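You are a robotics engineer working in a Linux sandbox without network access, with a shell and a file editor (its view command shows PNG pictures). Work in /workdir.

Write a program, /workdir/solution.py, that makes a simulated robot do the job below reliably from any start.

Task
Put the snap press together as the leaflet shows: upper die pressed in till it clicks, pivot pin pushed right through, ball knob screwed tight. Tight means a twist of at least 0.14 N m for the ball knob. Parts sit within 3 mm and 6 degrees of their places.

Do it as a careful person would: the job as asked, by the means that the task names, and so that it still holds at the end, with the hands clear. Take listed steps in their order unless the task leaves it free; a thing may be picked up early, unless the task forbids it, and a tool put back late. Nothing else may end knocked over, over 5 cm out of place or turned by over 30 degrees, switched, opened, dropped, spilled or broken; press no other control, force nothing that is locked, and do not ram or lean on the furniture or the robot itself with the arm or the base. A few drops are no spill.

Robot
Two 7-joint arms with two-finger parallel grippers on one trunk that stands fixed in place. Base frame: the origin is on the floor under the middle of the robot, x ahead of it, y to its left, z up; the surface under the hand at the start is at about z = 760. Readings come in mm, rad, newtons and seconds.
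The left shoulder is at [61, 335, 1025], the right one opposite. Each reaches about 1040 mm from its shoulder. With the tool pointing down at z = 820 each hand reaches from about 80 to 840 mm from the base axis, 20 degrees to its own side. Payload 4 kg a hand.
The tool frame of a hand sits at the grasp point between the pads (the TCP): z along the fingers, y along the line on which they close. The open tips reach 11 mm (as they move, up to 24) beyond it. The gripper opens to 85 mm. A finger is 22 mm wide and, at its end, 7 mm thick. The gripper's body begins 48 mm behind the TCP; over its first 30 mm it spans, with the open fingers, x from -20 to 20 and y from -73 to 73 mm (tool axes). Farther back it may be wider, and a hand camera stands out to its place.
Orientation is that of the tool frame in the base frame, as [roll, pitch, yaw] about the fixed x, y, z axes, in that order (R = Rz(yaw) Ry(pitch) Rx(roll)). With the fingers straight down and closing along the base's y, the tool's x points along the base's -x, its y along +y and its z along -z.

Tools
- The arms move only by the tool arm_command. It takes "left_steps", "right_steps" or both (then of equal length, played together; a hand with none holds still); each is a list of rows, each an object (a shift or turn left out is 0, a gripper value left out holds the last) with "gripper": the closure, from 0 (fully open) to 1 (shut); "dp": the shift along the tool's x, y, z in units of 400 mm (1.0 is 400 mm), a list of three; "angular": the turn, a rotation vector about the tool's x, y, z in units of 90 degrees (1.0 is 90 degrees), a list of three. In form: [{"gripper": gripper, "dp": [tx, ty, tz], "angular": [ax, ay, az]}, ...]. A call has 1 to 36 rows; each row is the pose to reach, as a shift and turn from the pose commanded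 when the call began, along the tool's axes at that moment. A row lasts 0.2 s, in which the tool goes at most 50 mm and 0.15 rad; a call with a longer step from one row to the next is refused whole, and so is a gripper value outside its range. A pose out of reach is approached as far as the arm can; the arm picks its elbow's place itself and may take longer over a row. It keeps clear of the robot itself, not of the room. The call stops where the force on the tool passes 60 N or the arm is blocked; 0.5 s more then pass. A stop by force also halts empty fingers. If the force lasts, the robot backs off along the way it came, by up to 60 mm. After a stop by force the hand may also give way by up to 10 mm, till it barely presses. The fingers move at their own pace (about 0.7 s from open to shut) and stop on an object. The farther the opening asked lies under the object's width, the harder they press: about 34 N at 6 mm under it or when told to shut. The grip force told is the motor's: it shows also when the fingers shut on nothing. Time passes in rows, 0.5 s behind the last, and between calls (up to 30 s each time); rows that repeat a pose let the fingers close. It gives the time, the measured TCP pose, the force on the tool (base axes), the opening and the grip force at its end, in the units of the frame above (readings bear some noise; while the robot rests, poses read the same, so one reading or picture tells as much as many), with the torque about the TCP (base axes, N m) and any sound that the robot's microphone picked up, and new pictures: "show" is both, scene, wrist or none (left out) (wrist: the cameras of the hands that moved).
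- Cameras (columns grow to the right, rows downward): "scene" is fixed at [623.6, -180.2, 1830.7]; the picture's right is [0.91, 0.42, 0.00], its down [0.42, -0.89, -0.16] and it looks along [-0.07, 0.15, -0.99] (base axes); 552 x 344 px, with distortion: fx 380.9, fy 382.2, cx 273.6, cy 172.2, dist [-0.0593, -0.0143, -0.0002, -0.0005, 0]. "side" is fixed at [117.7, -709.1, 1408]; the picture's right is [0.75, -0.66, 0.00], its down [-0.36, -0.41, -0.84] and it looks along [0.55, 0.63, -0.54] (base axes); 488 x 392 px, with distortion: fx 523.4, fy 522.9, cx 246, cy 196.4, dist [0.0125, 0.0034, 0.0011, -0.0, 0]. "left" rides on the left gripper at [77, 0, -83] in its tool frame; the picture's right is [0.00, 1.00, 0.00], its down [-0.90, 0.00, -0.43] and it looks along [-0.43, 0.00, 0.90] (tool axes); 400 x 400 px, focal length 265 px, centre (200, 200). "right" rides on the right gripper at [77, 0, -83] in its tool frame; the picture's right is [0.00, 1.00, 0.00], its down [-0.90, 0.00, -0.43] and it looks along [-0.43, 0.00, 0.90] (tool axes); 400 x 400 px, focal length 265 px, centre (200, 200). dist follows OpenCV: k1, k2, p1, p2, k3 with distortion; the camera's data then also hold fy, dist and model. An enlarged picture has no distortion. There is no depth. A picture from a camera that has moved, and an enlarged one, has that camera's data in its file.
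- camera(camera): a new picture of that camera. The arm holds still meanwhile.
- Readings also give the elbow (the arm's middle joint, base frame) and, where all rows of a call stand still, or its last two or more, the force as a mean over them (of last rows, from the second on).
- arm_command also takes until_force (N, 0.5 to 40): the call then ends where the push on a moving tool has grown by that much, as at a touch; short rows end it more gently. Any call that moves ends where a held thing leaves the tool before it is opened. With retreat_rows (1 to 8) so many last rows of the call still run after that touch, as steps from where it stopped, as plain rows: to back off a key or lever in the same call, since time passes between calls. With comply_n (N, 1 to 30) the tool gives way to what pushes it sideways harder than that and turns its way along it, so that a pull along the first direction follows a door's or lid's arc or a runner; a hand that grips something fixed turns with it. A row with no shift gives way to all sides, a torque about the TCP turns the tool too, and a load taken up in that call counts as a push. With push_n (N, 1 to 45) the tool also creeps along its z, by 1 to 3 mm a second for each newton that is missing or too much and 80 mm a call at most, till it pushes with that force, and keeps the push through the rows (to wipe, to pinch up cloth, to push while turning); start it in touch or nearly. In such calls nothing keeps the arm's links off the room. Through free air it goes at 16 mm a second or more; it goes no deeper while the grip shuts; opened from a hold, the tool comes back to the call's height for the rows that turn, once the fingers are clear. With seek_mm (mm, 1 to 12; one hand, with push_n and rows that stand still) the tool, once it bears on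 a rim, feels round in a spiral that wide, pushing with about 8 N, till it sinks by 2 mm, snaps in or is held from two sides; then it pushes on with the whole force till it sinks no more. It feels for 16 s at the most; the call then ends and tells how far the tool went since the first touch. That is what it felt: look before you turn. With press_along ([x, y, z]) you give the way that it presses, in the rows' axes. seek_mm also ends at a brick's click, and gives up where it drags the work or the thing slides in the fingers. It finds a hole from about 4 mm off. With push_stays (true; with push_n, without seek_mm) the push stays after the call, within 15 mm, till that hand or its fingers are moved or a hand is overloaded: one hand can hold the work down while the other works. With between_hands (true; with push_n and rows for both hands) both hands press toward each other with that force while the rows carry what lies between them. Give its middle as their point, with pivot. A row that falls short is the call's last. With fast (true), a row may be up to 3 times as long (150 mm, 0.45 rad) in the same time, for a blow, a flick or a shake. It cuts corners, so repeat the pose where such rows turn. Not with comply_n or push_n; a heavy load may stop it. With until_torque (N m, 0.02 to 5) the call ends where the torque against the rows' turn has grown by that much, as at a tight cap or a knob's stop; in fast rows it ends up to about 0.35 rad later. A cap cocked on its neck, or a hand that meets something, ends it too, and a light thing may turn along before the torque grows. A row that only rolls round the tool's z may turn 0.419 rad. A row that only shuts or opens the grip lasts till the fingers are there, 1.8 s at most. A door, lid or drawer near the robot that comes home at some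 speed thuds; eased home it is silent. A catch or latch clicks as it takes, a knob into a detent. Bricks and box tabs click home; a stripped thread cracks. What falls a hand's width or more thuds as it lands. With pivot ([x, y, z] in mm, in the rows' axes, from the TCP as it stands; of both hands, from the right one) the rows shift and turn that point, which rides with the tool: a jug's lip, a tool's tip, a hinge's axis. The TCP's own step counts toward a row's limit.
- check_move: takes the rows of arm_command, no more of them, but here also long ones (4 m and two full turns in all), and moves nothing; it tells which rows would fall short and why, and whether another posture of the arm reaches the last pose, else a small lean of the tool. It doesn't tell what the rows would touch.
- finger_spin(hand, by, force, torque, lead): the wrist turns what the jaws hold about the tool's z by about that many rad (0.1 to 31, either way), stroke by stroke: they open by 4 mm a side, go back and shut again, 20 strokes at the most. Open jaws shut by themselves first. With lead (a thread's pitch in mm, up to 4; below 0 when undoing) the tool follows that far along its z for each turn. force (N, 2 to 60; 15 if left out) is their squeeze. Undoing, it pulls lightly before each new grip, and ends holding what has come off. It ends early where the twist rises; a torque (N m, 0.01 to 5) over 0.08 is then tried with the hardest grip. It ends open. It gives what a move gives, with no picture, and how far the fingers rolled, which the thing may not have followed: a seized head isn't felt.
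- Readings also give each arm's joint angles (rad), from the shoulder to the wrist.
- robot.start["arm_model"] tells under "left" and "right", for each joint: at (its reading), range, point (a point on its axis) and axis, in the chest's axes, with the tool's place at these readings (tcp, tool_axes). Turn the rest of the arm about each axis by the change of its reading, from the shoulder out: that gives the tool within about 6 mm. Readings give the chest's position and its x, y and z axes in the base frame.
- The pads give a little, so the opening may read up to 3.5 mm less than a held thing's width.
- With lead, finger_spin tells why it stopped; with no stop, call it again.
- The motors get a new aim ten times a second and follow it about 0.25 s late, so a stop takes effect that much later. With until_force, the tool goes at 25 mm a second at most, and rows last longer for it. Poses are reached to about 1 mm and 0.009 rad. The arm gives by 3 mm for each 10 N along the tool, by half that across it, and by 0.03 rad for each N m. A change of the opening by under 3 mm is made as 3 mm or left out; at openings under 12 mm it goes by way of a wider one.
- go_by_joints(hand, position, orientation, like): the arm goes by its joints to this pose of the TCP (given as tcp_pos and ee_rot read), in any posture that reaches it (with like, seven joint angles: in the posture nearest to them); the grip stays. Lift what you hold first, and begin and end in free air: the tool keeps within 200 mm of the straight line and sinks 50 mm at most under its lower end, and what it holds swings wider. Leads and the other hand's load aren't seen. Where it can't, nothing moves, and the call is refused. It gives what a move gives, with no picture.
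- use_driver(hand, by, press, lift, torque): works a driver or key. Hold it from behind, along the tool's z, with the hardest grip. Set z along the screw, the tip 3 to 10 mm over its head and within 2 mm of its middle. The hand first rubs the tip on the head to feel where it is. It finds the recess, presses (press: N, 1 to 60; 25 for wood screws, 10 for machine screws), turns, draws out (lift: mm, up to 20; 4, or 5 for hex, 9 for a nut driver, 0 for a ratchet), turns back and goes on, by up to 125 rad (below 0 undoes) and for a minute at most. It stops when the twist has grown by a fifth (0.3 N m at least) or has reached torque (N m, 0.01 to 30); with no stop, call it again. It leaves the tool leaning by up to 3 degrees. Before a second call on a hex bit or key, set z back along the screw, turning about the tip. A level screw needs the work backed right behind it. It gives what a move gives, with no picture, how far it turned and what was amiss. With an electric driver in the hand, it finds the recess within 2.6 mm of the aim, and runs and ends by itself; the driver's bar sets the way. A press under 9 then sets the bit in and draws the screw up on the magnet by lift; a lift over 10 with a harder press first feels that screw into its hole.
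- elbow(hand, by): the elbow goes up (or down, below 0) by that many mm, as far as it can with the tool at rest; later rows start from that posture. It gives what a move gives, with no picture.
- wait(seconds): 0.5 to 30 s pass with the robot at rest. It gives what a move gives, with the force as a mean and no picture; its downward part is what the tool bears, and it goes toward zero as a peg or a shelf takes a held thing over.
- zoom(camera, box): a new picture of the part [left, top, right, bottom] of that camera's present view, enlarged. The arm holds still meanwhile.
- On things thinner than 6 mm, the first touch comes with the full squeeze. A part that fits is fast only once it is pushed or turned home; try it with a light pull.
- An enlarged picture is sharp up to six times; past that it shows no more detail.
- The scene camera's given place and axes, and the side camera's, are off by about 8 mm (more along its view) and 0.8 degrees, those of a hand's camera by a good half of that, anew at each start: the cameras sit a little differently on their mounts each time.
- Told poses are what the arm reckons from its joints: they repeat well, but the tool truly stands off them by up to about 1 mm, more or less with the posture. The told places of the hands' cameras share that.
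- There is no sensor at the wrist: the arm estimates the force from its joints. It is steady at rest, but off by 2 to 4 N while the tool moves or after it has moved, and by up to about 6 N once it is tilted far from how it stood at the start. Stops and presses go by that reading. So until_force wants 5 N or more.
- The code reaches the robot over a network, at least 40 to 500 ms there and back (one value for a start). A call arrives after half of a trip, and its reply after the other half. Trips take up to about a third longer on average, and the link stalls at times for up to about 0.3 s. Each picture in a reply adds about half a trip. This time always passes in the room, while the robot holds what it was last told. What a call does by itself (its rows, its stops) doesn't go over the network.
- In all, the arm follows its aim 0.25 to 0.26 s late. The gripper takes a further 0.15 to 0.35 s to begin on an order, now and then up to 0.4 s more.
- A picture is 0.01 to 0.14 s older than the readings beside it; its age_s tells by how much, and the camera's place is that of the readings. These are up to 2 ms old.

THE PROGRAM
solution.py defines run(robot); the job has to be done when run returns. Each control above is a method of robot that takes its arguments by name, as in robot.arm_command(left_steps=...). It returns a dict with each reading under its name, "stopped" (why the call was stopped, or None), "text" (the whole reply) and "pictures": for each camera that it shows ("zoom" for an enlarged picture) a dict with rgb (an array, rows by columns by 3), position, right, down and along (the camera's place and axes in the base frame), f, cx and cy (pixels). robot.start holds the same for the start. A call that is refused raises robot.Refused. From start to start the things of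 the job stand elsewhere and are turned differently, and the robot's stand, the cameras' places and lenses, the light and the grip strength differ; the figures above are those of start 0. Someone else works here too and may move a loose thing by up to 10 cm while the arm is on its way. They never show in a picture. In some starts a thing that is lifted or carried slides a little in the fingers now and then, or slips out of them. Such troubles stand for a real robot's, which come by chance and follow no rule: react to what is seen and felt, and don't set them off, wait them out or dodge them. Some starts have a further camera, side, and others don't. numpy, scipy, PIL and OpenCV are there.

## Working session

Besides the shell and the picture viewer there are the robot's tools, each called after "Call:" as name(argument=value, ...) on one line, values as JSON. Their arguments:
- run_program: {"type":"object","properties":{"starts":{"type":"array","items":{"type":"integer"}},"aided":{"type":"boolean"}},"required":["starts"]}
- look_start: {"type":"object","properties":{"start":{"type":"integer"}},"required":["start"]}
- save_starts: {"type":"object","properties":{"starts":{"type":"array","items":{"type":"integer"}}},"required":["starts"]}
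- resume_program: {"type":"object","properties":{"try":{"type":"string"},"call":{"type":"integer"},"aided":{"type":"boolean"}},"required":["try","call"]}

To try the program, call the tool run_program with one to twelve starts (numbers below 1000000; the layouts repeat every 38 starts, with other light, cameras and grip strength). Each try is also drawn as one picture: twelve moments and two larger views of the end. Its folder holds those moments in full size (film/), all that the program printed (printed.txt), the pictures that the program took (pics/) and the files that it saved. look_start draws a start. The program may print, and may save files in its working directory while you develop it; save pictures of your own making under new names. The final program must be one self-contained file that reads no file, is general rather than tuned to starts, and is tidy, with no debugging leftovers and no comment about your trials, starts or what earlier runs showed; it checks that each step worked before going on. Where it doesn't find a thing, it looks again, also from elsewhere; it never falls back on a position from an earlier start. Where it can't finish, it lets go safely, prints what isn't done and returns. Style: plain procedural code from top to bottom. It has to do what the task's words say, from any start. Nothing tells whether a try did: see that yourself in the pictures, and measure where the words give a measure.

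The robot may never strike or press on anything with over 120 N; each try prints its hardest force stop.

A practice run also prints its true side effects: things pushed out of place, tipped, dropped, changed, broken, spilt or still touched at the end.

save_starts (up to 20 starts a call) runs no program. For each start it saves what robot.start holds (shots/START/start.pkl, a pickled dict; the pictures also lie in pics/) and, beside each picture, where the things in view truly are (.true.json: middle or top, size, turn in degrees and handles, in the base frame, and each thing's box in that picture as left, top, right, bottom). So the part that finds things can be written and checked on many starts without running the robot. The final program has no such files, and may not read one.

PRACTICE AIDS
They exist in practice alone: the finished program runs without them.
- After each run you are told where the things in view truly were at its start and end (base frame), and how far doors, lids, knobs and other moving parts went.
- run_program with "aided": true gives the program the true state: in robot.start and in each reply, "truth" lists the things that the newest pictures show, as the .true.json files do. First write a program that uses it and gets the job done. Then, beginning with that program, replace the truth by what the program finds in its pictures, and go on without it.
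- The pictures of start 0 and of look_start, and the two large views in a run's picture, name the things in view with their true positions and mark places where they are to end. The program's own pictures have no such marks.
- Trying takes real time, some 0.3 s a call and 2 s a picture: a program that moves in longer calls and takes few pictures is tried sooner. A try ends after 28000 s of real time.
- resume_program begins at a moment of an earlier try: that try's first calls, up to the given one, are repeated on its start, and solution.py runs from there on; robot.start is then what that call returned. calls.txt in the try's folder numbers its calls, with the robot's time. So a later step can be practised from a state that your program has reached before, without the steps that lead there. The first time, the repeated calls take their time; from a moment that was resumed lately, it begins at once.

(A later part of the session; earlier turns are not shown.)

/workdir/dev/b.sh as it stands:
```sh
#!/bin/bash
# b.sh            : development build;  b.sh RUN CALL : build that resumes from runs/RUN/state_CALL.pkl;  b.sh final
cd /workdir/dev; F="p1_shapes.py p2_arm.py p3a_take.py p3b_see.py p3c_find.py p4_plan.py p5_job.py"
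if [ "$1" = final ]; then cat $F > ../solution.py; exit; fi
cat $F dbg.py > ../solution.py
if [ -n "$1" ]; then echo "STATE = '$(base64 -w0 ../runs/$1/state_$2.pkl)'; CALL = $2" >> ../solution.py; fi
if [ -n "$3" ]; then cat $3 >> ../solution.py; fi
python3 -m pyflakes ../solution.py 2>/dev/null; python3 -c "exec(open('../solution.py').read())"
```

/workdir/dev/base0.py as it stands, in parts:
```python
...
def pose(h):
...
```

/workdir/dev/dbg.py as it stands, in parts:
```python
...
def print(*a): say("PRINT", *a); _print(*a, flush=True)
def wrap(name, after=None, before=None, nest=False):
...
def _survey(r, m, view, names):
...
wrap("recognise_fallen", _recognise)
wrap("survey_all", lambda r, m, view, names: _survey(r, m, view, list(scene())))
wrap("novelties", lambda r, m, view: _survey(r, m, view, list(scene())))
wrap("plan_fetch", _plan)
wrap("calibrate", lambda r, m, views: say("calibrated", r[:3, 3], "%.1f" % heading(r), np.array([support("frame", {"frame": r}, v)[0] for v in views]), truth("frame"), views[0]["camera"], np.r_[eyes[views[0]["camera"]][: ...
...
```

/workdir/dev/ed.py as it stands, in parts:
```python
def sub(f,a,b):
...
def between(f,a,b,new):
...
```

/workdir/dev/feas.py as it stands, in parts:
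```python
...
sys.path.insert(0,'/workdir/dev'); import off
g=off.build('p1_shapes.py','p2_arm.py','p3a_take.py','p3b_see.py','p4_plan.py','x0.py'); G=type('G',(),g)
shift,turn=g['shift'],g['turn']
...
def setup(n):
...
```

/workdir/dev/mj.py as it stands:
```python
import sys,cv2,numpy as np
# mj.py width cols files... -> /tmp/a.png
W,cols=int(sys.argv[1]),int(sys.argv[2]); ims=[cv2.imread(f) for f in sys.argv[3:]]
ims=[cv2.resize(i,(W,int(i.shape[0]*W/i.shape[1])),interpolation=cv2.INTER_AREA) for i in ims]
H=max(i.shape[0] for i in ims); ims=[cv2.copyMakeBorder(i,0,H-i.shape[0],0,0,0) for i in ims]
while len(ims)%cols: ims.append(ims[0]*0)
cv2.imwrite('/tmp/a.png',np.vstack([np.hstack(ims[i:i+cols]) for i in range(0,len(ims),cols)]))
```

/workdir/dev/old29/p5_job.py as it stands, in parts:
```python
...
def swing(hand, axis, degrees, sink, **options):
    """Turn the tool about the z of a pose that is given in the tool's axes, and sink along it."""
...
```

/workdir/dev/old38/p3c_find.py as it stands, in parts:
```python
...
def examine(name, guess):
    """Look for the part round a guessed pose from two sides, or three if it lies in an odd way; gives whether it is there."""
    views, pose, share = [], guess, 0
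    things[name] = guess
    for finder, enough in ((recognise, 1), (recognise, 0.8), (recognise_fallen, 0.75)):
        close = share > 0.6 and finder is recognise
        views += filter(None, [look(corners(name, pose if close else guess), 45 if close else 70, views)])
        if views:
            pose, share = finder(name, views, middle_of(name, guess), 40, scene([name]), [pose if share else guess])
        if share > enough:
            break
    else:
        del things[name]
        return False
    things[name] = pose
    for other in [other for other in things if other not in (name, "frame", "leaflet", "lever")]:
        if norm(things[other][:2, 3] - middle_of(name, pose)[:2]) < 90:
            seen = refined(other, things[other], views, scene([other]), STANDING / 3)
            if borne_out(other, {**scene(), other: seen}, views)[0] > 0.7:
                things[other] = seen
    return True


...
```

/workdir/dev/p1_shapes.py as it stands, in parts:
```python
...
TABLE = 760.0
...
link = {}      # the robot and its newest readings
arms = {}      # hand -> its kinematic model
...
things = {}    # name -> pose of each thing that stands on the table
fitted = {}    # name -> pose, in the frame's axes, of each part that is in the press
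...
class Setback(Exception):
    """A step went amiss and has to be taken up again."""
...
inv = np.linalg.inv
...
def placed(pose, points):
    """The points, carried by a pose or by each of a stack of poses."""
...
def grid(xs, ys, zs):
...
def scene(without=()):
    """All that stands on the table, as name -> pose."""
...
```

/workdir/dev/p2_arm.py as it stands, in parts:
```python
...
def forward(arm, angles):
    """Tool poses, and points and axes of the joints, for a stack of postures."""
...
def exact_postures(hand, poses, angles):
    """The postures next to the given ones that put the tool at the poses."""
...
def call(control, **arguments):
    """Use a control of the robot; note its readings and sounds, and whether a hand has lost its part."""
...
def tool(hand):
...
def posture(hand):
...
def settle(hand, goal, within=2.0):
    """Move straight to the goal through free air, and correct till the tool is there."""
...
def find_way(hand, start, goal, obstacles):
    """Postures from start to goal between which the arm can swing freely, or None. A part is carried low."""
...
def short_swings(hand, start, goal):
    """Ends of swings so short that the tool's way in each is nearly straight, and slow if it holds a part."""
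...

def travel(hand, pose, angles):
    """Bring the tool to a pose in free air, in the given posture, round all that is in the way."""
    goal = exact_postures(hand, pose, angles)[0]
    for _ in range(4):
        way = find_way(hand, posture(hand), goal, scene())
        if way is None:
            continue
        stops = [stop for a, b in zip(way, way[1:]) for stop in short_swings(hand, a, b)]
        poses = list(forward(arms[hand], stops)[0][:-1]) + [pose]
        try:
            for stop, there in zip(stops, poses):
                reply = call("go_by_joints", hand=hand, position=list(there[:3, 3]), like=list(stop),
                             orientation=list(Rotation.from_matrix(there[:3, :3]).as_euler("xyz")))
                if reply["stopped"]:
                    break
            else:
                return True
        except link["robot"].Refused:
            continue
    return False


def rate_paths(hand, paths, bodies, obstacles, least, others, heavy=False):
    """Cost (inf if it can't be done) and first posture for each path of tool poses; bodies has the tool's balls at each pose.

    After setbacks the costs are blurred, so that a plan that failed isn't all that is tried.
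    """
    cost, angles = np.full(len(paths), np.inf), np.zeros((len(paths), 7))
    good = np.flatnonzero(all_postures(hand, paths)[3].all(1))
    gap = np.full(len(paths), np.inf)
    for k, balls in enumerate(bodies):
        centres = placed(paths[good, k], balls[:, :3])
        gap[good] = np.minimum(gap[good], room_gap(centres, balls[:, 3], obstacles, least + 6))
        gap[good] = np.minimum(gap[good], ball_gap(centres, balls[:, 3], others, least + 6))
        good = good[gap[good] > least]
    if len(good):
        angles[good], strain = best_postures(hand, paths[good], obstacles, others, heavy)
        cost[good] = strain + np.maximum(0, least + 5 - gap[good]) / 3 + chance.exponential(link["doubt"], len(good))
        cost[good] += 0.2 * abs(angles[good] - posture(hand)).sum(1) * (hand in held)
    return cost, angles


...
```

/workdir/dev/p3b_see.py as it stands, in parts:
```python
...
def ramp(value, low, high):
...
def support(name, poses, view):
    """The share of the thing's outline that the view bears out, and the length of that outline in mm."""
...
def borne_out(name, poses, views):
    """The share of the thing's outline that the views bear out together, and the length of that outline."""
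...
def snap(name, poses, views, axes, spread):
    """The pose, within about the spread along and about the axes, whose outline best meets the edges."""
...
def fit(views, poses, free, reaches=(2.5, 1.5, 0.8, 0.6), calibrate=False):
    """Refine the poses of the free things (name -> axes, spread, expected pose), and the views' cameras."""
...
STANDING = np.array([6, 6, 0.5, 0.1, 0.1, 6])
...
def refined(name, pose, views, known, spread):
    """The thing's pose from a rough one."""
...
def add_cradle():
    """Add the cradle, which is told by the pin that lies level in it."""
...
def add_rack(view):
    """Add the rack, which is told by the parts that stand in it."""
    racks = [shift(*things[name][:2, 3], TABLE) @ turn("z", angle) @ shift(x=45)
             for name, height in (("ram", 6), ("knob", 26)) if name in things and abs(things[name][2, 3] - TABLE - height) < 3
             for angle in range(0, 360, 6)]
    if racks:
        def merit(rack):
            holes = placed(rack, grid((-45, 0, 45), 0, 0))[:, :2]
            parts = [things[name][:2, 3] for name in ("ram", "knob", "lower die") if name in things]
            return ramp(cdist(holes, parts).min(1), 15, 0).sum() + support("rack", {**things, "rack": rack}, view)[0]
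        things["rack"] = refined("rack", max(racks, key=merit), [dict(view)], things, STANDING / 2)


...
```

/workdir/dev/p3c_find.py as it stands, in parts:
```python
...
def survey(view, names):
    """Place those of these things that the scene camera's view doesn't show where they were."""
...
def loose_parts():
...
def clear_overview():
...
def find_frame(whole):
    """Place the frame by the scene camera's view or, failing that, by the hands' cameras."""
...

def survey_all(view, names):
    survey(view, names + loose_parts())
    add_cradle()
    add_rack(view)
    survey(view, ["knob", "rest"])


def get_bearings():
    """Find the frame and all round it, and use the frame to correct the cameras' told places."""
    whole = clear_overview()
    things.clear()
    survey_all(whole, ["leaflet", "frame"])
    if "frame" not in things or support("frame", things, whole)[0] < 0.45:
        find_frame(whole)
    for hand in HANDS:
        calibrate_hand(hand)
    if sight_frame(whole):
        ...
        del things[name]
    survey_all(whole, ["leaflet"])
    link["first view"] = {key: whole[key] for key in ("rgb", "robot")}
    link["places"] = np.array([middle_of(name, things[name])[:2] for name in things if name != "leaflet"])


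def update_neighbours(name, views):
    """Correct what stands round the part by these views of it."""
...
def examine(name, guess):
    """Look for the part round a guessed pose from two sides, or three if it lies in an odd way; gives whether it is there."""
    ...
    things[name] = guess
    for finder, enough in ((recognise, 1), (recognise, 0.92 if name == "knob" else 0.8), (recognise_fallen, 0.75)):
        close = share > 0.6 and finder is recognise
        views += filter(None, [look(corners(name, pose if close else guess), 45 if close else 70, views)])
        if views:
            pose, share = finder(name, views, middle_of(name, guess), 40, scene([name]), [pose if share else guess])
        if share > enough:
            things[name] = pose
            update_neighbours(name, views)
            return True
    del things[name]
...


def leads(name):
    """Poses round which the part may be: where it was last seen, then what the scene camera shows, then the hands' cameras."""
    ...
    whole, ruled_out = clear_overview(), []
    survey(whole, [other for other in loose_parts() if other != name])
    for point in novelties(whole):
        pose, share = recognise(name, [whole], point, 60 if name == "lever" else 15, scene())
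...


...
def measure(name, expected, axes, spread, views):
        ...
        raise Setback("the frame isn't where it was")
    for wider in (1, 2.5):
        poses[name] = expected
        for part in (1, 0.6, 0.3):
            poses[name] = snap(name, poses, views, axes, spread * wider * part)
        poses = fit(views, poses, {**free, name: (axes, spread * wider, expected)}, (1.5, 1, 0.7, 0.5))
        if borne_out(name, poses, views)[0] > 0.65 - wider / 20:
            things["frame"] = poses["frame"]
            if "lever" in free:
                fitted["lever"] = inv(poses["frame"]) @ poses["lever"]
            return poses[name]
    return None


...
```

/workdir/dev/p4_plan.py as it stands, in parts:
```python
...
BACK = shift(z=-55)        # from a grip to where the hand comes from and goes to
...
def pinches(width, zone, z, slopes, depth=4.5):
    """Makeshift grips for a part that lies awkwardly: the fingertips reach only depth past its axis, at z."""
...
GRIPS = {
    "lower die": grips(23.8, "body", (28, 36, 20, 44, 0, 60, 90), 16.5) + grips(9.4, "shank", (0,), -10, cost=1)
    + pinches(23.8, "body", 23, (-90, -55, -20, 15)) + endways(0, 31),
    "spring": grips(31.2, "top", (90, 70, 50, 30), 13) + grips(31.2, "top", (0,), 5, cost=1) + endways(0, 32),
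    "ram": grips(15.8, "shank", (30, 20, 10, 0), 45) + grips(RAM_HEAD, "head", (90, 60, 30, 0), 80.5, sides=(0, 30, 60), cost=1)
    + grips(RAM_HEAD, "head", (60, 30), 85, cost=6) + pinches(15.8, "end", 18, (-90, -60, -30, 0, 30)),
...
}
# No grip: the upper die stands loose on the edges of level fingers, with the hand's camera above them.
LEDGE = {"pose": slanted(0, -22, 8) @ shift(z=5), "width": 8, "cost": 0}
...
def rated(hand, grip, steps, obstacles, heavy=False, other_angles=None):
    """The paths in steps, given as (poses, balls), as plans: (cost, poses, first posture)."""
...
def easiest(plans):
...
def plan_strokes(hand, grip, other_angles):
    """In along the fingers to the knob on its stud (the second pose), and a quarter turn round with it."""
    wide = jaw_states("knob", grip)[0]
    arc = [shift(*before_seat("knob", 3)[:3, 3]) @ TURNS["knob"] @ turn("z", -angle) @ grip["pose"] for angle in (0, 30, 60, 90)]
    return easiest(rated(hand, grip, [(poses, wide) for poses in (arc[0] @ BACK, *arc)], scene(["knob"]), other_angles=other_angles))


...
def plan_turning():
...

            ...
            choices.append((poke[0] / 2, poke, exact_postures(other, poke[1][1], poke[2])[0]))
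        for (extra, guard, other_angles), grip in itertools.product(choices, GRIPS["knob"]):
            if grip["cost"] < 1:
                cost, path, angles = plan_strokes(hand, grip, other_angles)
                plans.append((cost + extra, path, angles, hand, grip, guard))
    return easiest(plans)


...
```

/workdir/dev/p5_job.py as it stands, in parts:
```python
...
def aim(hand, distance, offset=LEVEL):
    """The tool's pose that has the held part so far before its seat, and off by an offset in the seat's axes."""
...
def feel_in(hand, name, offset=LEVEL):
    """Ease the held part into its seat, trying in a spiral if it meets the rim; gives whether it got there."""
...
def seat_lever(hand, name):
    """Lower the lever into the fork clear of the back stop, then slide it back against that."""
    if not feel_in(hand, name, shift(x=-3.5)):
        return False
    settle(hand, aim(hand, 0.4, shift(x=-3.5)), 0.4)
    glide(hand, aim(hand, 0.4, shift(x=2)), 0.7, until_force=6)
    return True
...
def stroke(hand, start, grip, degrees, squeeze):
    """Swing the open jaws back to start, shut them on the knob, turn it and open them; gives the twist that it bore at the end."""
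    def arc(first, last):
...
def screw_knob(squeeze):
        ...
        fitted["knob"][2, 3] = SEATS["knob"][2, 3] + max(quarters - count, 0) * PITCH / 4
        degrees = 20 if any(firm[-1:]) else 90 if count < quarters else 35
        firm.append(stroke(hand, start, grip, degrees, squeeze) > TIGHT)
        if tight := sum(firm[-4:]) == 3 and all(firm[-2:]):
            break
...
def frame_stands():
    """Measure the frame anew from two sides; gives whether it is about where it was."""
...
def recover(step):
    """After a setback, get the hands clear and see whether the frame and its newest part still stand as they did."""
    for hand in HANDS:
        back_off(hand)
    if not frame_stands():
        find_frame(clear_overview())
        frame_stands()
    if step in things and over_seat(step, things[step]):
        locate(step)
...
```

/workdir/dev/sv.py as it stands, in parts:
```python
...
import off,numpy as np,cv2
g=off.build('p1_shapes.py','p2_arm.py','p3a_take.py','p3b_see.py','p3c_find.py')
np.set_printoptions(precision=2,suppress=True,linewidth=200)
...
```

```bash
cd /workdir/runs; sed -n '/===== lever/,$p' 044_start85/log.txt | grep -v -E "ease . went [0-9.-]+ short (0|1\.[0-4])|stroke 90" | sed -E 's/^\[([0-9]+) [0-9]+s\] +/\1 /; s/ heard.*//' | cut -c1-175 | head -120
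```

```text
481 ===== lever
493 v06_r_lever [ 503.9 -161.7  783.9] z[0.02 0.   1.  ] sup 0.97 truth [503.0, -161.0, 785.0] y-93.0 t0
493 examine lever [ 506. -165.  777.] True
493 plan right -95 slope 50 cost 0.9 38
499 last_look right lever [-1.75  1.35  0.47]
509 grip right lever 20.3 -> 11.9 [3.3 0.5 3.6]
535 v07_m_lever moved [ 0.74  0.24 -0.85] [ 1.1 -0.3 -0.8] sup [0.96 0.92 0.96] [0.95 0.83 0.84] frame moved [-0.6 -0.2] 
554 seat_lever True d[ 1.69 -0.27  0.08] tilt[ 0.1 -0.2] yaw -0.2
566 v08_m_lever None sup [0.42 0.33] [0.88 0.88] frame moved [0. 0.] 
575 v09_m_lever None sup [0.43 0.35 0.23 0.28] [0.88 0.9  0.85 0.85] frame moved [0. 0.] 
575 PRINT lever: the lever isn't in its place
575 ===== recover
595 v10_r_lever [680.8  25.2 976.3] z[0.14 0.03 0.99] sup 0.95 truth [681.0, 26.0, 976.0] y175.0 t8
595 examine lever [687.  25. 975.] True
595 ===== lever
600 v11_r_lever [680.6  25.5 976.5] z[0.14 0.04 0.99] sup 0.91 truth [681.0, 26.0, 976.0] y175.0 t8
600 examine lever [681.  25. 976.] True
600 plan left -95 slope 57 cost 1.4 28
603 last_look left lever [ 0.93  0.   -0.46]
609 grip left lever 20.3 -> 11.9 [-1.1  0.2  0.8]
636 v12_m_lever moved [ 0.38 -0.52 -0.69] [-0.   0.4 -0.6] sup [0.99 0.92 0.96] [0.82 0.93 0.88] frame moved [ 0.1 -0.1] 
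647 seat_lever True d[-0.14 -0.47  1.43] tilt[-0.   0.1] yaw 0.0
659 v13_m_lever moved [-0.49 -0.59 -0.07] [ 0.1 -0.2 -0.3] sup [0.98 0.91] [0.89 0.83] frame moved [-0.   0.2] 
659 check lever -0.11 d[-0.39 -0.66 -0.11] tilt[-0.1 -0. ] yaw -0.2 truth [687.0, 26.0, 974.0] y175.0 t0
659 ===== pin
668 v14_r_pin [ 734.4 -212.3  778.2] z[-0.78  0.63 -0.02] sup 0.93 truth [735.0, -211.0, 778.0] y-126.0 t90
668 examine pin [ 736. -211.  778.] True
668 plan left head slope 58 cost 2.0 10
680 last_look left pin [-0.5   0.04  0.12]
688 grip left pin 26.7 -> 17.7 [-0.2 -1.1  1.6]
723 v15_m_pin moved [-0.89 -0.37  0.13] [ 0.2 -1.5 -0.3] sup [0.97 0.99 0.99] [0.89 0.98 0.95] frame moved [ 0.1 -0.1] lever d[-0.39 -0.66 -0.11] tilt[-0.1 -0. ] yaw -0.2 [1. 
749 v16_m_pin moved [ 0.47 -0.63  0.33] [ 0.6  0.1 -0. ] sup [1. 1.] [0.92 0.67] frame moved [ 0.1 -0.1] lever d[-0.39 -0.66 -0.11] tilt[-0.1 -0. ] yaw -0.2 [0.88 0.95]
749 check pin 0.26 d[ 0.34 -0.74  0.26] tilt[ 0.1 -0.6] yaw -0.0 truth [600.0, 35.0, 968.0] y176.0 t91
749 ===== knob
755 v17_r_knob [750.4 142.2 804.3] z[-0.  0.  1.] sup 0.92 truth [750.0, 143.0, 804.0] y-102.0 t0
761 v18_r_knob [750.7 142.5 804.8] z[-0.42  0.12  0.9 ] sup 0.93 truth [750.0, 143.0, 804.0] y-102.0 t0
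761 examine knob [750. 143. 805.] True
761 plan left 60 slope 33 cost 0.8 25
768 last_look left knob [-0.55  0.2   0.25]
775 grip left knob 44.7 -> 35.1 [-0.4  0.6  2.8]
808 v19_m_knob moved [-0.29 -0.68 -0.07] [-0.3  0.9 -0.1] sup [1.   0.71 0.47] [0.97 0.   0.  ] frame moved [0.4 0.5] lever d[-0.47 -0.4  -0.23] tilt[-0.1 -0.7] yaw -0.4 [0.94
815 ease l went 0.8 short 5.32 F [ 1.06 -2.12  6.3 ]
821 ease l went 0.2 short 5.12 F [ 1.83 -1.76  9.4 ]
827 ease l went 0.4 short 5.05 F [ 2.93 -1.78 10.  ]
833 ease l went 0.2 short 5.16 F [ 1.08 -1.12  8.4 ]
839 ease l went 0.2 short 5.01 F [ 1.46 -0.79  8.7 ]
845 ease l went 0.3 short 4.84 F [1.49 1.42 8.5 ]
851 ease l went 0.2 short 4.93 F [-1.07 -0.57  9.5 ]
868 v20_m_knob moved [-0.64  0.18 -0.13] [-0.7 -5.  -0.3] sup [1.   0.82 0.59] [0.92 0.   0.  ] frame moved [ 0.7 -0.4] lever d[-1.13  0.71 -0.22] tilt[-0.1 -0.6] yaw 0.2 [0.9
877 ease l went 1.4 short 4.59 F [ 0.78 -1.14  4.7 ]
883 ease l went 2.1 short 4.55 F [0.69 0.06 5.1 ]
889 ease l went 0.9 short 4.80 F [ 2.14 -1.94  6.7 ]
895 ease l went 1.3 short 4.67 F [ 0.27 -2.28  4.8 ]
901 ease l went 1.4 short 4.24 F [-0.65 -2.05  4.4 ]
907 ease l went 1.4 short 4.57 F [ 1.81 -0.16  5.3 ]
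913 ease l went 1.8 short 4.07 F [ 0.82 -0.24  5.4 ]
932 v21_m_knob moved [ 0.18 -0.25  0.13] [-0. -6.  0.] sup [1.   0.82 0.77] [0.89 0.   0.  ] frame moved [0.2 0. ] lever d[-0.87  0.65 -0.15] tilt[-0.  -0.6] yaw 0.3 [0.81 0.9
944 ease l went 2.0 short 3.63 F [0.29 0.12 5.3 ]
950 ease l went 1.9 short 3.28 F [ 0.62 -1.66  5.3 ]
956 ease l went 2.8 short 3.38 F [ 0.79 -1.24  5.8 ]
962 ease l went 2.2 short 3.53 F [-0.04 -0.9   4.6 ]
968 ease l went 2.7 short 3.16 F [ 0.02 -0.3   5.1 ]
974 ease l went 1.8 short 3.60 F [ 0.35 -0.67  3.9 ]
980 ease l went 2.8 short 3.09 F [ 0.5  -0.06  3.1 ]
983 PRINT knob: the knob didn't go in
983 ===== recover
1026 v22_m_pin moved [ 0.37 -0.09 -0.03] [ 0.   0.4 -0. ] sup [0.98 1.  ] [0.91 0.94] frame moved [-0.   0.1] lever d[-0.87  0.65 -0.15] tilt[-0.  -0.6] yaw 0.3 [0.95 0.98]
1026 check pin 0.36 d[ 0.66 -0.77  0.36] tilt[ 0.4 -0.6] yaw -0.1 truth [600.0, 35.0, 968.0] y176.0 t91
1026 ===== knob
1068 v23_m_knob moved [ 0.72 -0.35  0.43] [  0.4 -13.7   0.3] sup [1. 1. 1.] [0.95 1.   0.  ] frame moved [0.2 0.3] lever d[ 0.04 -0.33 -0.09] tilt[-0.  -0.2] yaw 0.2 [0.85 0.
1089 v24_m_knob moved [0.31 0.05 0.16] [-0.5 -0.  -0.1] sup [1. 1.] [1. 0.] frame moved [ 0. -0.] lever d[ 0.14 -0.07 -0.06] tilt[-0.  -0.2] yaw 0.2 [0.98 0.99]
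1089 check knob 7.61 d[ 0.18 -0.11  7.61] tilt[-0.   0.5] yaw -0.1 truth [784.0, 19.0, 1005.0] y-132.0 t0
1089 ===== tighten
1097 v25_m_pin moved [0.26 0.1  0.1 ] [0.4 0.  0. ] sup [0.98 1.  ] [0.93 0.85] frame moved [ 0.  -0.1] lever d[ 0.14 -0.07 -0.06] tilt[-0.  -0.2] yaw 0.2 [0.97 0.99]
1097 check pin 0.27 d[ 1.08 -0.79  0.27] tilt[ 0.5 -1. ] yaw -0.1 truth [600.0, 35.0, 968.0] y176.0 t91
1108 last_look right knob [ 0.   -0.31 -0.19]
1117 centre_knob right 45 guard 0.8 [ 0.1  0.7 -1.8]
1159 stroke 35/4.5 twist -0.06
1161 stroke 35/4.5 twist 0.02
1163 stroke 35/4.5 twist 0.04
1165 stroke 35/4.5 twist -0.10
1167 stroke 35/4.5 twist 0.10
1169 stroke 35/4.5 twist -0.11
1171 stroke 35/4.5 twist -0.04
1173 stroke 35/4.5 twist -0.11
1175 stroke 35/4.5 twist 0.05
1177 stroke 35/4.5 twist 0.12
1179 stroke 35/4.5 twist 0.29
1180 STOPPED arm_command stopped in row 10 (right hand): the held thing left the tool; the commanded pose is now the measured one
1181 PRINT tightening: the fingers lost the knob
1181 ===== recover
1203 v26_m_knob moved [-0.94 -5.06  0.51] [ 1.3 -0.4  0.1] sup [0.98 1.  ] [0. 0.] frame moved [0. 0.] lever d[ 0.08  0.96 -0.07] tilt[-0.  -0.3] yaw 1.9 [0.97 0.96]
1203 check knob 0.67 d[-1.1   0.13  0.67] tilt[-0.5 -0.6] yaw -1.7 truth [787.0, 25.0, 997.0] y-129.0 t0
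1203 ===== tighten
1213 v27_m_pin moved [-1.54 -0.32  0.71] [ 0.6 -0.9 -0. ] sup [1. 1.] [0.84 0.92] frame moved [-0.  -0.3] lever d[ 0.08  0.96 -0.07] tilt[-0.  -0.3] yaw 1.9 [0.38 0.71]
1213 check pin 0.88 d[-0.47 -1.2   0.88] tilt[-0.5 -1.6] yaw -0.1 truth [602.0, 31.0, 968.0] y178.0 t91
1233 last_look right knob [ 0.17 -0.16 -0.47]
1248 centre_knob right 45 guard 1.1 [0.2 1.1 0.3]
1250 stroke 35/4.5 twist 0.25
1252 stroke 20/4.5 twist 0.23
1254 stroke 20/4.5 twist 0.28
1266 v28_m_knob moved [-1.67 -4.53  0.7 ] [ 1.2 -0.5  0.1] sup [1.   0.98] [0.91 0.  ] frame moved [-0.6  0.1] lever d[ 0.59  1.49 -0.08] tilt[-0.  -0.6] yaw 1.8 [0.91 0.95]
1266 check knob 0.81 d[-1.7  -0.19  0.81] tilt[-1.1 -1.5] yaw -1.6 truth [789.0, 26.0, 997.0] y-127.0 t0
1266 ===== straighten
1276 last_look right knob [ 0.79  0.29 -0.43]
1288 centre_knob right 45 guard 1.0 [0.7 1.9 0.9]
1299 v29_m_knob moved [-1.22 -0.93  0.02] [ 0.  -0.2  0. ] sup [1. 1.] [0.89 0.  ] frame moved [-0.3  0.2] lever d[ 0.4   0.99 -0.07] tilt[-0.  -0.6] yaw 0.5 [0.98 0.96]
1299 check knob 0.73 d[-1.32 -0.16  0.73] tilt[-1.2 -1.5] yaw -0.3 truth [788.0, 21.0, 997.0] y-127.0 t0
1303 v30_m_pin moved [-0.02  0.45 -4.68] [-0.6  1.4 -0. ] sup [1. 1.] [0.74 0.92] frame moved [-0.4  1.6] lever d[ 0.4   0.99 -0.07] tilt[-0.  -0.6] yaw 0.5 [0.88 0.87]
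1303 check pin 0.21 d[-0.44 -0.64  0.21] tilt[-0.7 -1. ] yaw -0.1 truth [603.0, 25.0, 968.0] y180.0 t91
1307 PRINT The press is put together.
```

```bash
cd /workdir/runs/044_start85; python3 ../../dev/mj.py 1500 1 v19_m_knob.jpg v23_m_knob.jpg v08_m_lever.jpg
```

```text
(no output)
```

View /tmp/a.png

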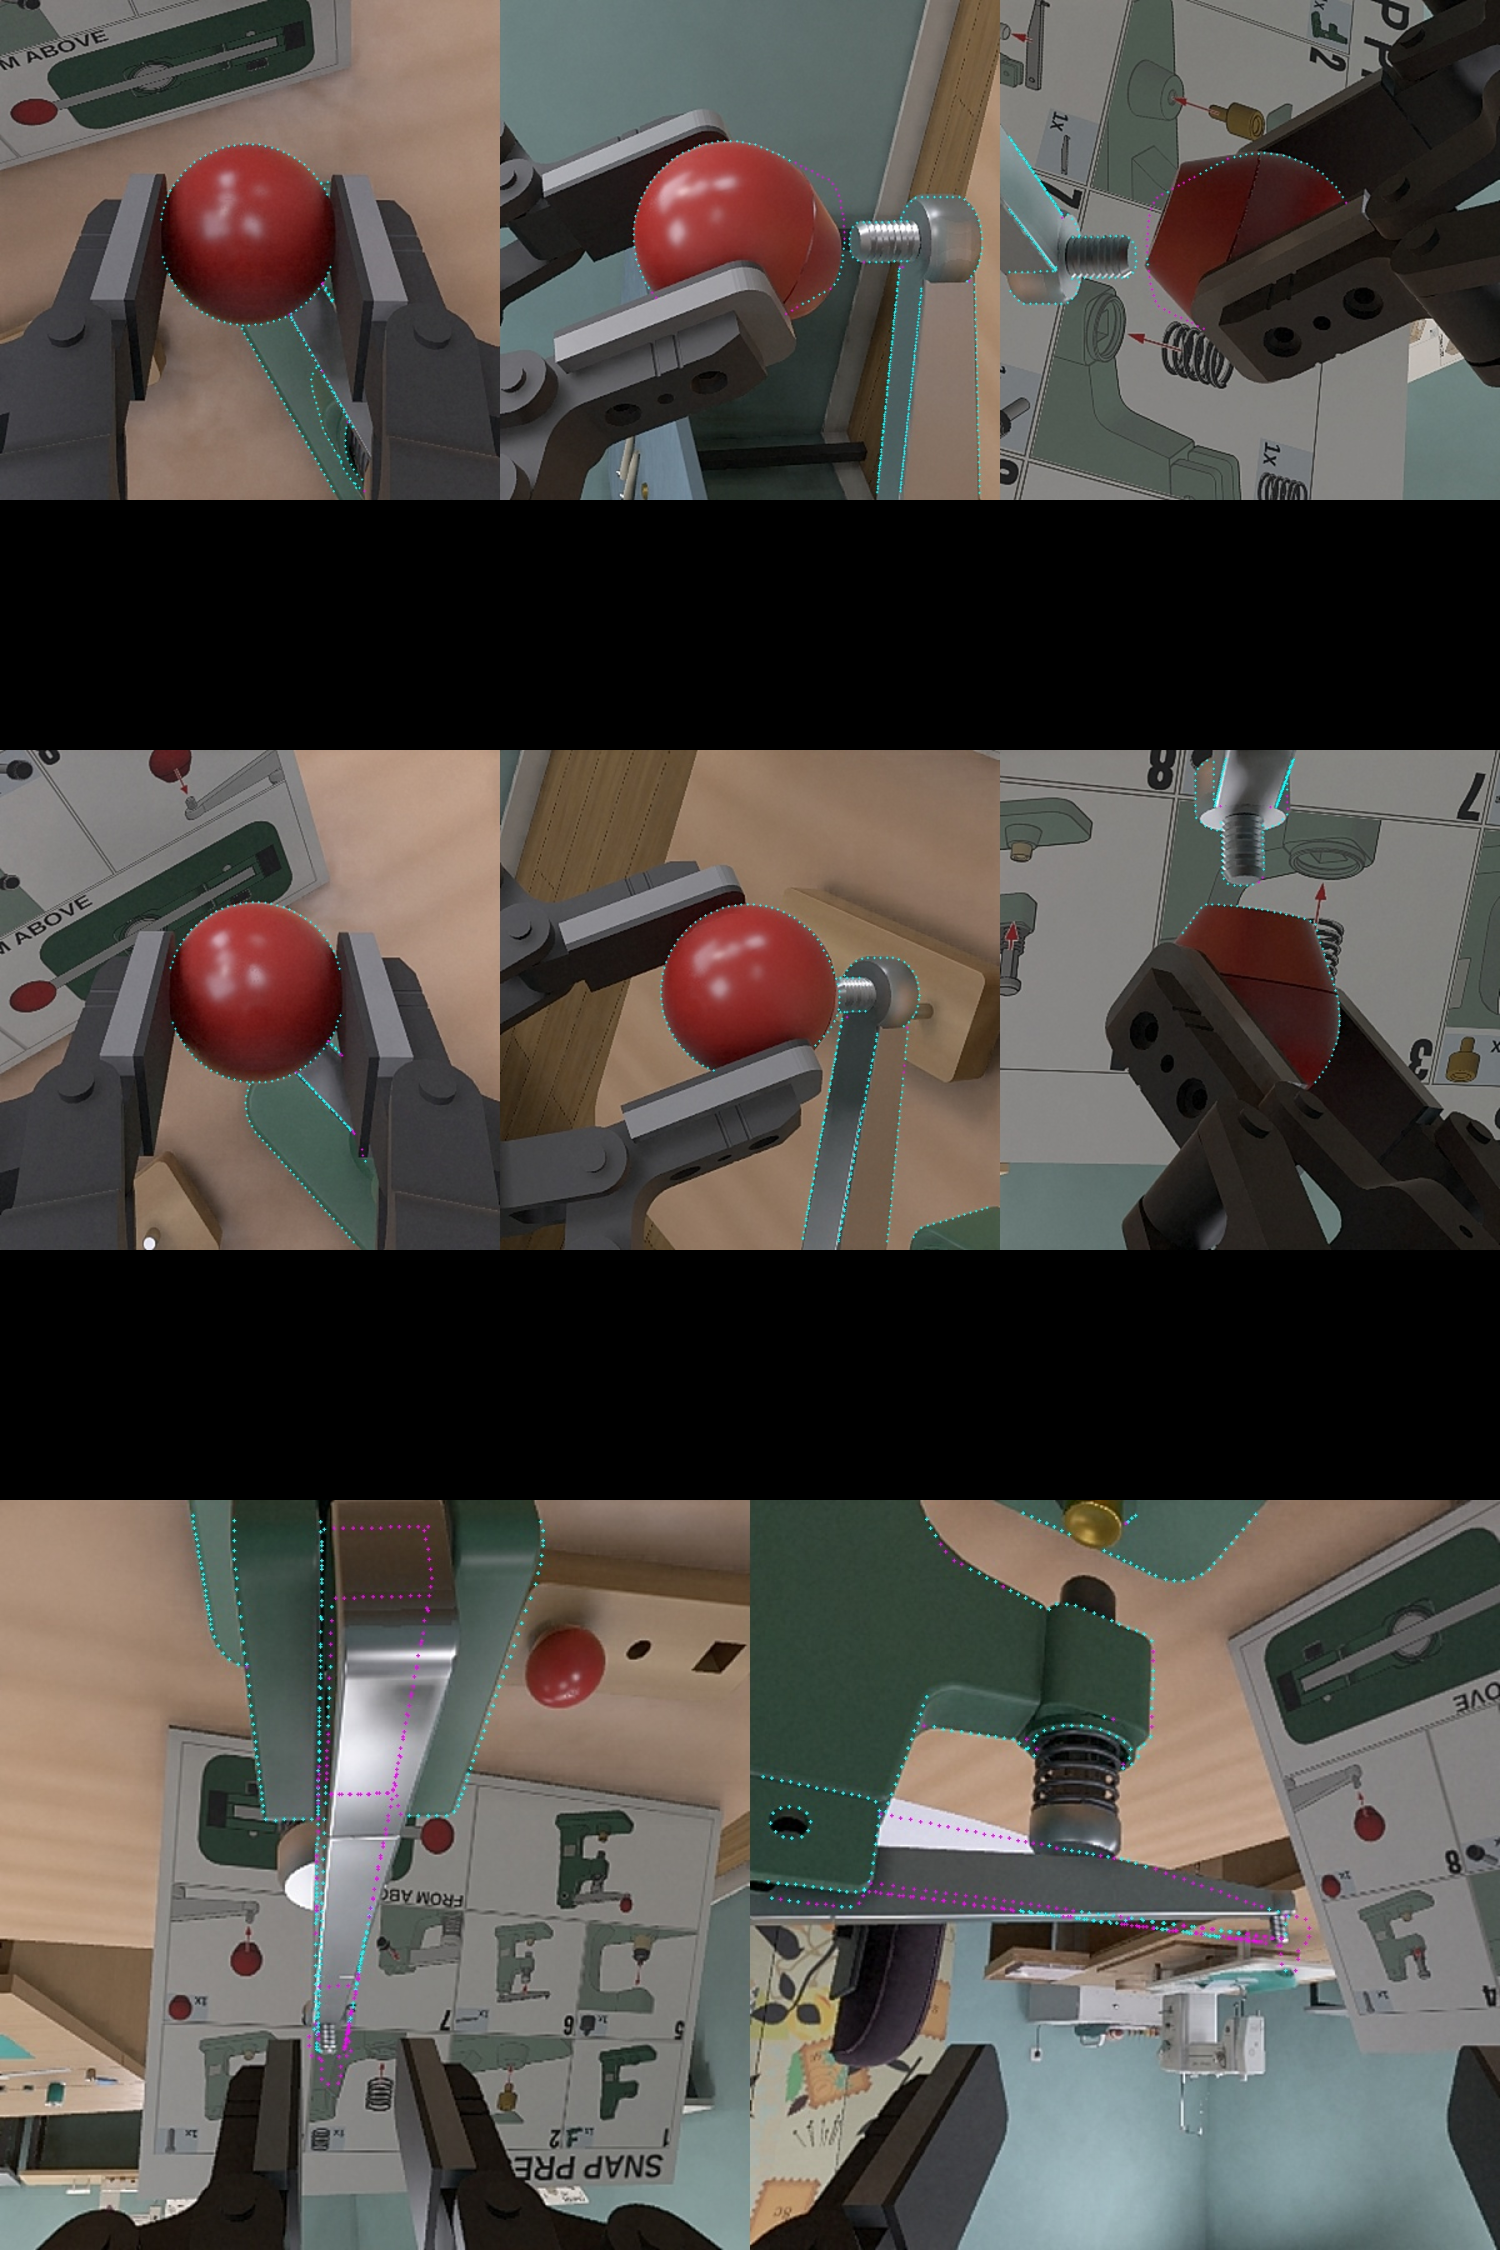

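```bash
cd /workdir/dev; python3 - <<'E'
import sys; sys.path.insert(0,'.')
from ed import *
# rack
sub('p3b_see.py','''    """Add the rack, which is told by the parts that stand in it."""''','''    """Add or move the rack, which is told by the parts that stand in it."""''')
sub('p3b_see.py','''    if racks:
        def merit(rack):
            holes = placed(rack, grid((-45, 0, 45), 0, 0))[:, :2]
            parts = [things[name][:2, 3] for name in ("ram", "knob", "lower die") if name in things]
            return ramp(cdist(holes, parts).min(1), 15, 0).sum() + support("rack", {**things, "rack": rack}, view)[0]
        things["rack"] = refined("rack", max(racks, key=merit), [dict(view)], things, STANDING / 2)
''','''
    def shown(rack):
        return support("rack", {**things, "rack": rack}, view)[0]

    def merit(rack):
        holes = placed(rack, grid((-45, 0, 45), 0, 0))[:, :2]
        parts = [things[name][:2, 3] for name in ("ram", "knob", "lower die") if name in things]
        return ramp(cdist(holes, parts).min(1), 15, 0).sum() + shown(rack)

    if racks and ("rack" not in things or shown(things["rack"]) < 0.4):
        rack = refined("rack", max(racks, key=merit), [dict(view)], things, STANDING / 2)
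        if "rack" not in things or shown(rack) > 0.55:
            things["rack"] = rack
''')
sub('p3c_find.py','''def survey_all(view, names):
    survey(view, names + loose_parts())
    add_cradle()
    add_rack(view)
    survey(view, ["knob", "rest"])
''','''def survey_all(view, but=None):
    """Place all that stands on the table, large things first."""
    names = [name for name in ("leaflet", *["frame"] * ("frame" not in things), *loose_parts()) if name != but]
    survey(view, names)
    add_cradle()
    add_rack(view)
    survey(view, [name for name in names if name == "knob"] + ["rest"])
''')
sub('p3c_find.py','''survey_all(whole, ["leaflet", "frame"])''','''survey_all(whole)''')
sub('p3c_find.py','''    survey_all(whole, ["leaflet"])
    link["first view"] = {key: whole[key] for key in ("rgb", "robot")}
''','''    survey_all(whole)
    link["first view"] = {key: whole[key] for key in ("rgb", "robot")}
    for name in loose_parts():
        if name not in things:
            any(examine(name, guess) for guess in leads(name))
''')
sub('p3c_find.py','''    survey(whole, [other for other in loose_parts() if other != name])
''','''    survey_all(whole, but=name)
''')
sub('p3c_find.py','''    for finder, enough in ((recognise, 1), (recognise, 0.92 if name == "knob" else 0.8), (recognise_fallen, 0.75)):
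''','''    for finder, enough in ((recognise, 1), (recognise, 0.8), (recognise_fallen, 0.75)):
''')
sub('p3c_find.py','''        if share > enough:
            things[name] = pose
            update_neighbours(name, views)
''','''        if share > 0.55:
            things[name] = pose
            add_rack(views[-1])
        may_have_rolled = name == "knob" and finder is recognise and share > 0 and pose[2, 3] < TABLE + 13
        if share > max(enough, 0.92 * may_have_rolled):
            update_neighbours(name, views)
''')
sub('p3c_find.py','''    for wider in (1, 2.5):
        poses[name] = expected
        for part in (1, 0.6, 0.3):
            poses[name] = snap(name, poses, views, axes, spread * wider * part)
        poses = fit(views, poses, {**free, name: (axes, spread * wider, expected)}, (1.5, 1, 0.7, 0.5))
        if borne_out(name, poses, views)[0] > 0.65 - wider / 20:
            things["frame"] = poses["frame"]
            if "lever" in free:
                fitted["lever"] = inv(poses["frame"]) @ poses["lever"]
            return poses[name]
    return None
''','''    best, most = None, 0.525
    for wider in (np.ones(6), np.repeat((0.4, 2.5), 3), np.full(6, 2.5)):
        if most < 0.9:
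            poses[name] = best[name] if best and wider[0] < 1 else expected
            for part in (1, 0.6, 0.3):
                poses[name] = snap(name, poses, views, axes, spread * wider * part)
            poses = fit(views, poses, {**free, name: (axes, spread * wider.max(), expected)}, (1.5, 1, 0.7, 0.5))
            if (share := borne_out(name, poses, views)[0]) > most:
                best, most = dict(poses), share + 0.05
    if best:
        things["frame"] = best["frame"]
        if "lever" in free:
            fitted["lever"] = inv(best["frame"]) @ best["lever"]
    return best and best[name]
''')
# travel
between('p2_arm.py','def travel(','def rate_paths(','''def swing(hand, pose, angles):
    """Go by the joints to a pose; gives whether the arm was stopped."""
    return call("go_by_joints", hand=hand, position=list(pose[:3, 3]), like=list(angles),
                orientation=list(Rotation.from_matrix(pose[:3, :3]).as_euler("xyz")))["stopped"]


def travel(hand, pose, angles):
    """Bring the tool to a pose in free air, in the given posture, round all that is in the way."""
    goal = exact_postures(hand, pose, angles)[0]
    for _ in range(4):
        way = find_way(hand, posture(hand), goal, scene())
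        if way is None:
            continue
        stops = [stop for a, b in zip(way, way[1:]) for stop in short_swings(hand, a, b)]
        poses = list(forward(arms[hand], stops)[0][:-1]) + [pose]
        try:
            for there, stop in zip(poses, stops):
                before = tool(hand), posture(hand)
                if swing(hand, there, stop):
                    swing(hand, *before)
                    raise Setback(f"the {hand} arm met something")
            return True
        except link["robot"].Refused:
            continue
    return False


''')
sub('p5_job.py','''    if not feel_in(hand, name, shift(x=-3.5)):
        return False
    settle(hand, aim(hand, 0.4, shift(x=-3.5)), 0.4)
''','''    if not feel_in(hand, name, shift(x=-5.5)):
        return False
    settle(hand, aim(hand, 0.4, shift(x=-5.5)), 0.4)
''')
sub('p5_job.py','''        degrees = 20 if any(firm[-1:]) else 90 if count < quarters else 35''','''        degrees = 25 if any(firm[-1:]) else 90 if count < quarters else 35''')
sub('p5_job.py','''sum(firm[-4:]) == 3 and all(firm[-2:])''','''firm[-1] and any(firm[-3:-1])''')
sub('p5_job.py','''    """After a setback, get the hands clear and see whether the frame and its newest part still stand as they did."""''','''    """After a setback, get the hands clear and see whether the things, the frame and its newest part still stand as they did."""''')
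sub('p5_job.py','''    if not frame_stands():
        find_frame(clear_overview())
        frame_stands()
''','''    whole = clear_overview()
    survey_all(whole, but=step)
    if not frame_stands():
        find_frame(whole)
        frame_stands()
''')
sub('p4_plan.py','''# No grip: the upper die''','''# Deep grips for turning the knob, which would creep off the fingertips when they slip.
WRENCHES = [{**grip, "cost": (90 - slope) / 90} for slope in (90, 75, 60, 45, 30) for grip in pinches(35.6, slope, 19, (slope,), 13)]
# No grip: the upper die''')
sub('p4_plan.py','''    """In along the fingers to the knob on its stud (the second pose), and a quarter turn round with it."""''','''    """In along the fingers to the knob on its stud (the second pose), and a quarter turn round with it.

    Jaws that shut across the lever are best: they bring it back to the middle at each stroke.
    """''')
sub('p4_plan.py','''    return easiest(rated(hand, grip, [(poses, wide) for poses in (arc[0] @ BACK, *arc)], scene(["knob"]), other_angles=other_angles))
''','''    plans = rated(hand, grip, [(poses, wide) for poses in (arc[0] @ BACK, *arc)], scene(["knob"]), other_angles=other_angles)
    return easiest((cost + 1.5 * abs(path[1, :3, 1] @ things["frame"][:3, 0]), path, angles) for cost, path, angles in plans)
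''')
sub('p4_plan.py','''itertools.product(choices, GRIPS["knob"]):
            if grip["cost"] < 1:
                cost, path, angles = plan_strokes(hand, grip, other_angles)
                plans.append((cost + extra, path, angles, hand, grip, guard))
''','''itertools.product(choices, WRENCHES):
            cost, path, angles = plan_strokes(hand, grip, other_angles)
            plans.append((cost + extra, path, angles, hand, grip, guard))
''')
sub('dbg.py','''wrap("survey_all", lambda r, m, view, names: _survey(r, m, view, list(scene())))''','''wrap("survey_all", lambda r, m, view, but=None: _survey(r, m, view, list(scene())))''')
sub('dbg.py','''wrap("novelties", lambda r, m, view: _survey(r, m, view, list(scene())))
''','')
E
cat feas.py | head -60
```

```text
import sys,json,glob,pickle,time,numpy as np
sys.path.insert(0,'/workdir/dev'); import off
g=off.build('p1_shapes.py','p2_arm.py','p3a_take.py','p3b_see.py','p4_plan.py','x0.py'); G=type('G',(),g)
shift,turn=g['shift'],g['turn']
V=off.load(40)
def setup(n):
    T={}
    for f in glob.glob(f'/workdir/shots/{n}/**/*.true.json',recursive=True):
        d=json.load(open(f))
        for t in (d if isinstance(d,list) else d.get('things',[])): T[t['name']]=t
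    s=pickle.load(open(f'/workdir/shots/{n}/start.pkl','rb'))
    g['link'].update(V['link'],left_opening=30,right_opening=30,doubt=0)
    for h in ('left','right'):
        g['arms'][h]=g['load_arm'](V['arm_model'][h],np.array(V['chest'])); g['arms'][h]['parked']=g['posture'](h)
    th=g['things']; th.clear(); g['fitted'].clear(); g['held'].clear()
    for k,t in T.items():
        if k in g['NAMES']: th[g['NAMES'][k]]=g['true_pose'](t)
        if k=='lever rest': th['rest']=shift(*t['centre'][:2],760)@turn('z',t['yaw'])
        if 'leaflet' in k: th['leaflet']=shift(*t['centre'][:2],760)@turn('z',t['yaw'])
        if k=='press lever' and t['tilt']>60: th['lever']=shift(*t['centre'][:2],0)@turn('z',t['yaw'])@g['laid']('lever',turn('x',90))
        if k=='press lever' and 0<t['tilt']<60: th['lever']=g['raised'](th['lever'],8)
    if 'ram' not in th: return False
    y=T['square ram']['yaw']
    th['rack']=shift(*(th['ram'][:2,3]+th['knob'][:2,3])/2,760)@turn('z',y)
    if 'leaflet' not in th: th['leaflet']=shift(*th['ram'][:2,3],760)@turn('z',y)@shift(80,230,0)
    th['cradle']=shift(*th['pin'][:2,3],760)@turn('z',g['heading'](th['pin']@g['FLAT']))@shift(x=21)
    g['link']['places']=np.array([g['middle_of'](k,th[k])[:2] for k in th if k!='leaflet'])
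    return True
def desc(name,grip): 
    p=grip['pose']; return '%s/%d%s'%(grip['zone'],round(np.degrees(np.arcsin(-p[2,2]))),'f' if p[2,0]<-0.01 else '')
def way(h,a,b):
    t=time.time(); w=g['find_way'](h,a,b,g['scene']())
    if w is None: return '[NOWAY]'
    stops=[s for x,y in zip(w,w[1:]) for s in g['short_swings'](h,x,y)]
    P=g['forward'](g['arms'][h],stops)[0]@g['held'][h][1]
    return '[%d/%d h%d %.0fs]'%(len(w)-1,len(stops),np.median(P[:,2,3])-760,time.time()-t)
if __name__=='__main__':
  inv=np.linalg.inv
  for n in map(int,sys.argv[1:]):
    if not setup(n): continue
    out=[]; t0=time.time()
    for name in g['SEATS']:
        on=g['onward_costs'](name,g['plan_seat']); relay=min(c.min() for c in on.values())+g['RELAY']; d=name[:3]+':'; g['held'].clear()
        for _ in range(6):
            if not g['held']:
                plans=g['plan_fetch'](name,g['things'][name],on,relay)
                if not plans: d+='NONE(seat %s)'%[round(float(on[h].min()),1) for h in on]; break
                c,h,grip,path,q=plans[0]; pose=inv(g['things'].pop(name))@path[2]; d+='%s %s %.1f'%(h[0],desc(name,grip),c)
                g['held'][h]=(name,inv(pose),grip['width']); g['link'][h+'_opening']=grip['width']; q=g['exact_postures'](h,path[-1],q[None])[0]
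            c,path,q2=g['plan_seat'](h,name,g['present_grip'](h))
            m=g['plan_meeting'](h,on,min(c,relay))
            if m:
                d+=way(h,q,m[1]); z=g['middle_of'](name,m[0]@g['held'][h][1])[2]-760
                g['held'].clear(); h=g['OTHER'][h]; grip,pose,q=m[2:]; d+=' >%s %s z%d'%(h[0],desc(name,grip),z); g['held'][h]=(name,inv(pose),grip['width']); g['link'][h+'_opening']=grip['width']
                q=g['exact_postures'](h,m[0]@inv(inv(m[0])@m[0])@np.eye(4) if 0 else g['forward'](g['arms'][h],q)[0][0]@shift(z=55),q[None])[0]
            elif c<relay: d+=way(h,q,q2)+' seat %.1f'%c; break
            else:
                c,path,q2=g['plan_rest'](h,on); g['things'][name]=path[1]@g['held'][h][1]; g['held'].clear(); relay+=3*g['RELAY']; d+=' RELAY%s %.0f '%(path[1][:2,3].round(),c)
        else: d+=' FAIL'
        out.append(d); g['held'].clear(); g['link'].update(left_opening=30,right_opening=30)
```

```bash
cd /workdir/dev; cat > /tmp/t3.py <<'E'
import sys; sys.path.insert(0,'/workdir/dev')
from feas import *
for n in range(20):
    if not setup(n): continue
    for name in g['SEATS']: g['things'].pop(name,None); g['fitted'][name]=g['SEATS'][name].copy()
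    c,p,q,h,grip,guard=g['plan_turning']()
    print(n,'%.1f'%c,h,grip['zone'],'across %.2f'%abs(p[1,:3,1]@g['things']['frame'][:3,0]),guard and '%.1f'%guard[0],end=' | ')
E
python3 /tmp/t3.py; cat > x14.py <<'E'


_w = put_in
def put_in(name):
    link["verbose"] = 1
    if name == "upper die" and link["stiff"] == 0: link["stiff"] = 2
    if name == "lever": raise Done
    _w(name)
class Done(Exception): pass
_r2 = run
def run(robot):
    try: _r2(robot)
    except Done: pass
E
grep -H "===== upper" ../runs/040_*/log.txt | cut -c1-60; ./b.sh 040_start85 283 x14.py
```

```text
0 2.4 right 60 across 0.78 0.8 | 1 0.8 left 90 across 0.09 0.8 | 2 1.5 right 75 across 0.29 0.9 | 3 1.1 left 90 across 0.07 0.7 | 4 1.4 right 75 across 0.36 0.7 | 5 2.7 right 60 across 0.93 0.7 | 6 1.9 right 75 across 0.68 0.7 | 7 1.0 left 75 across 0.05 0.7 | 8 1.7 left 60 across 0.33 0.7 | 9 3.8 right 45 across 0.98 0.7 | 10 2.0 right 60 across 0.19 1.8 | 12 1.7 left 60 across 0.21 0.8 | 13 1.9 right 60 across 0.05 0.7 | 14 2.4 left 60 across 0.80 0.8 | 15 1.0 left 90 across 0.10 0.8 | 16 3.7 left 60 across 0.95 2.1 | 17 2.1 left 60 across 0.50 0.8 | 18 0.8 left 90 across 0.02 0.8 | 19 0.8 left 90 across 0.12 0.8 | ../runs/040_start115/log.txt:[296 683s] ===== upper die
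../runs/040_start83/log.txt:[302 660s] ===== upper die
../runs/040_start85/log.txt:[283 705s] ===== upper die
../runs/040_start85/log.txt:[543 1381s] ===== upper die
../runs/040_start85/log.txt:[753 1979s] ===== upper die
../runs/040_start85/log.txt:[958 2599s] ===== upper die
../runs/040_start85/log.txt:[1169 3230s] ===== upper die
../runs/040_start85/log.txt:[1373 3879s] ===== upper die
../runs/040_start85/log.txt:[1582 4468s] ===== upper die
../runs/040_start85/log.txt:[1805 5127s] ===== upper die
../runs/040_start85/log.txt:[2015 5763s] ===== upper die
../runs/040_start86/log.txt:[333 691s] ===== upper die
../runs/040_start88/log.txt:[291 632s] ===== upper die
../runs/040_start89/log.txt:[318 733s] ===== upper die
../runs/040_start90/log.txt:[312 716s] ===== upper die
../runs/040_start91/log.txt:[953 2178s] ===== upper die
../runs/040_start92/log.txt:[297 672s] ===== upper die
../runs/040_start95/log.txt:[291 711s] ===== upper die
../runs/040_start95/log.txt:[345 802s] ===== upper die
```

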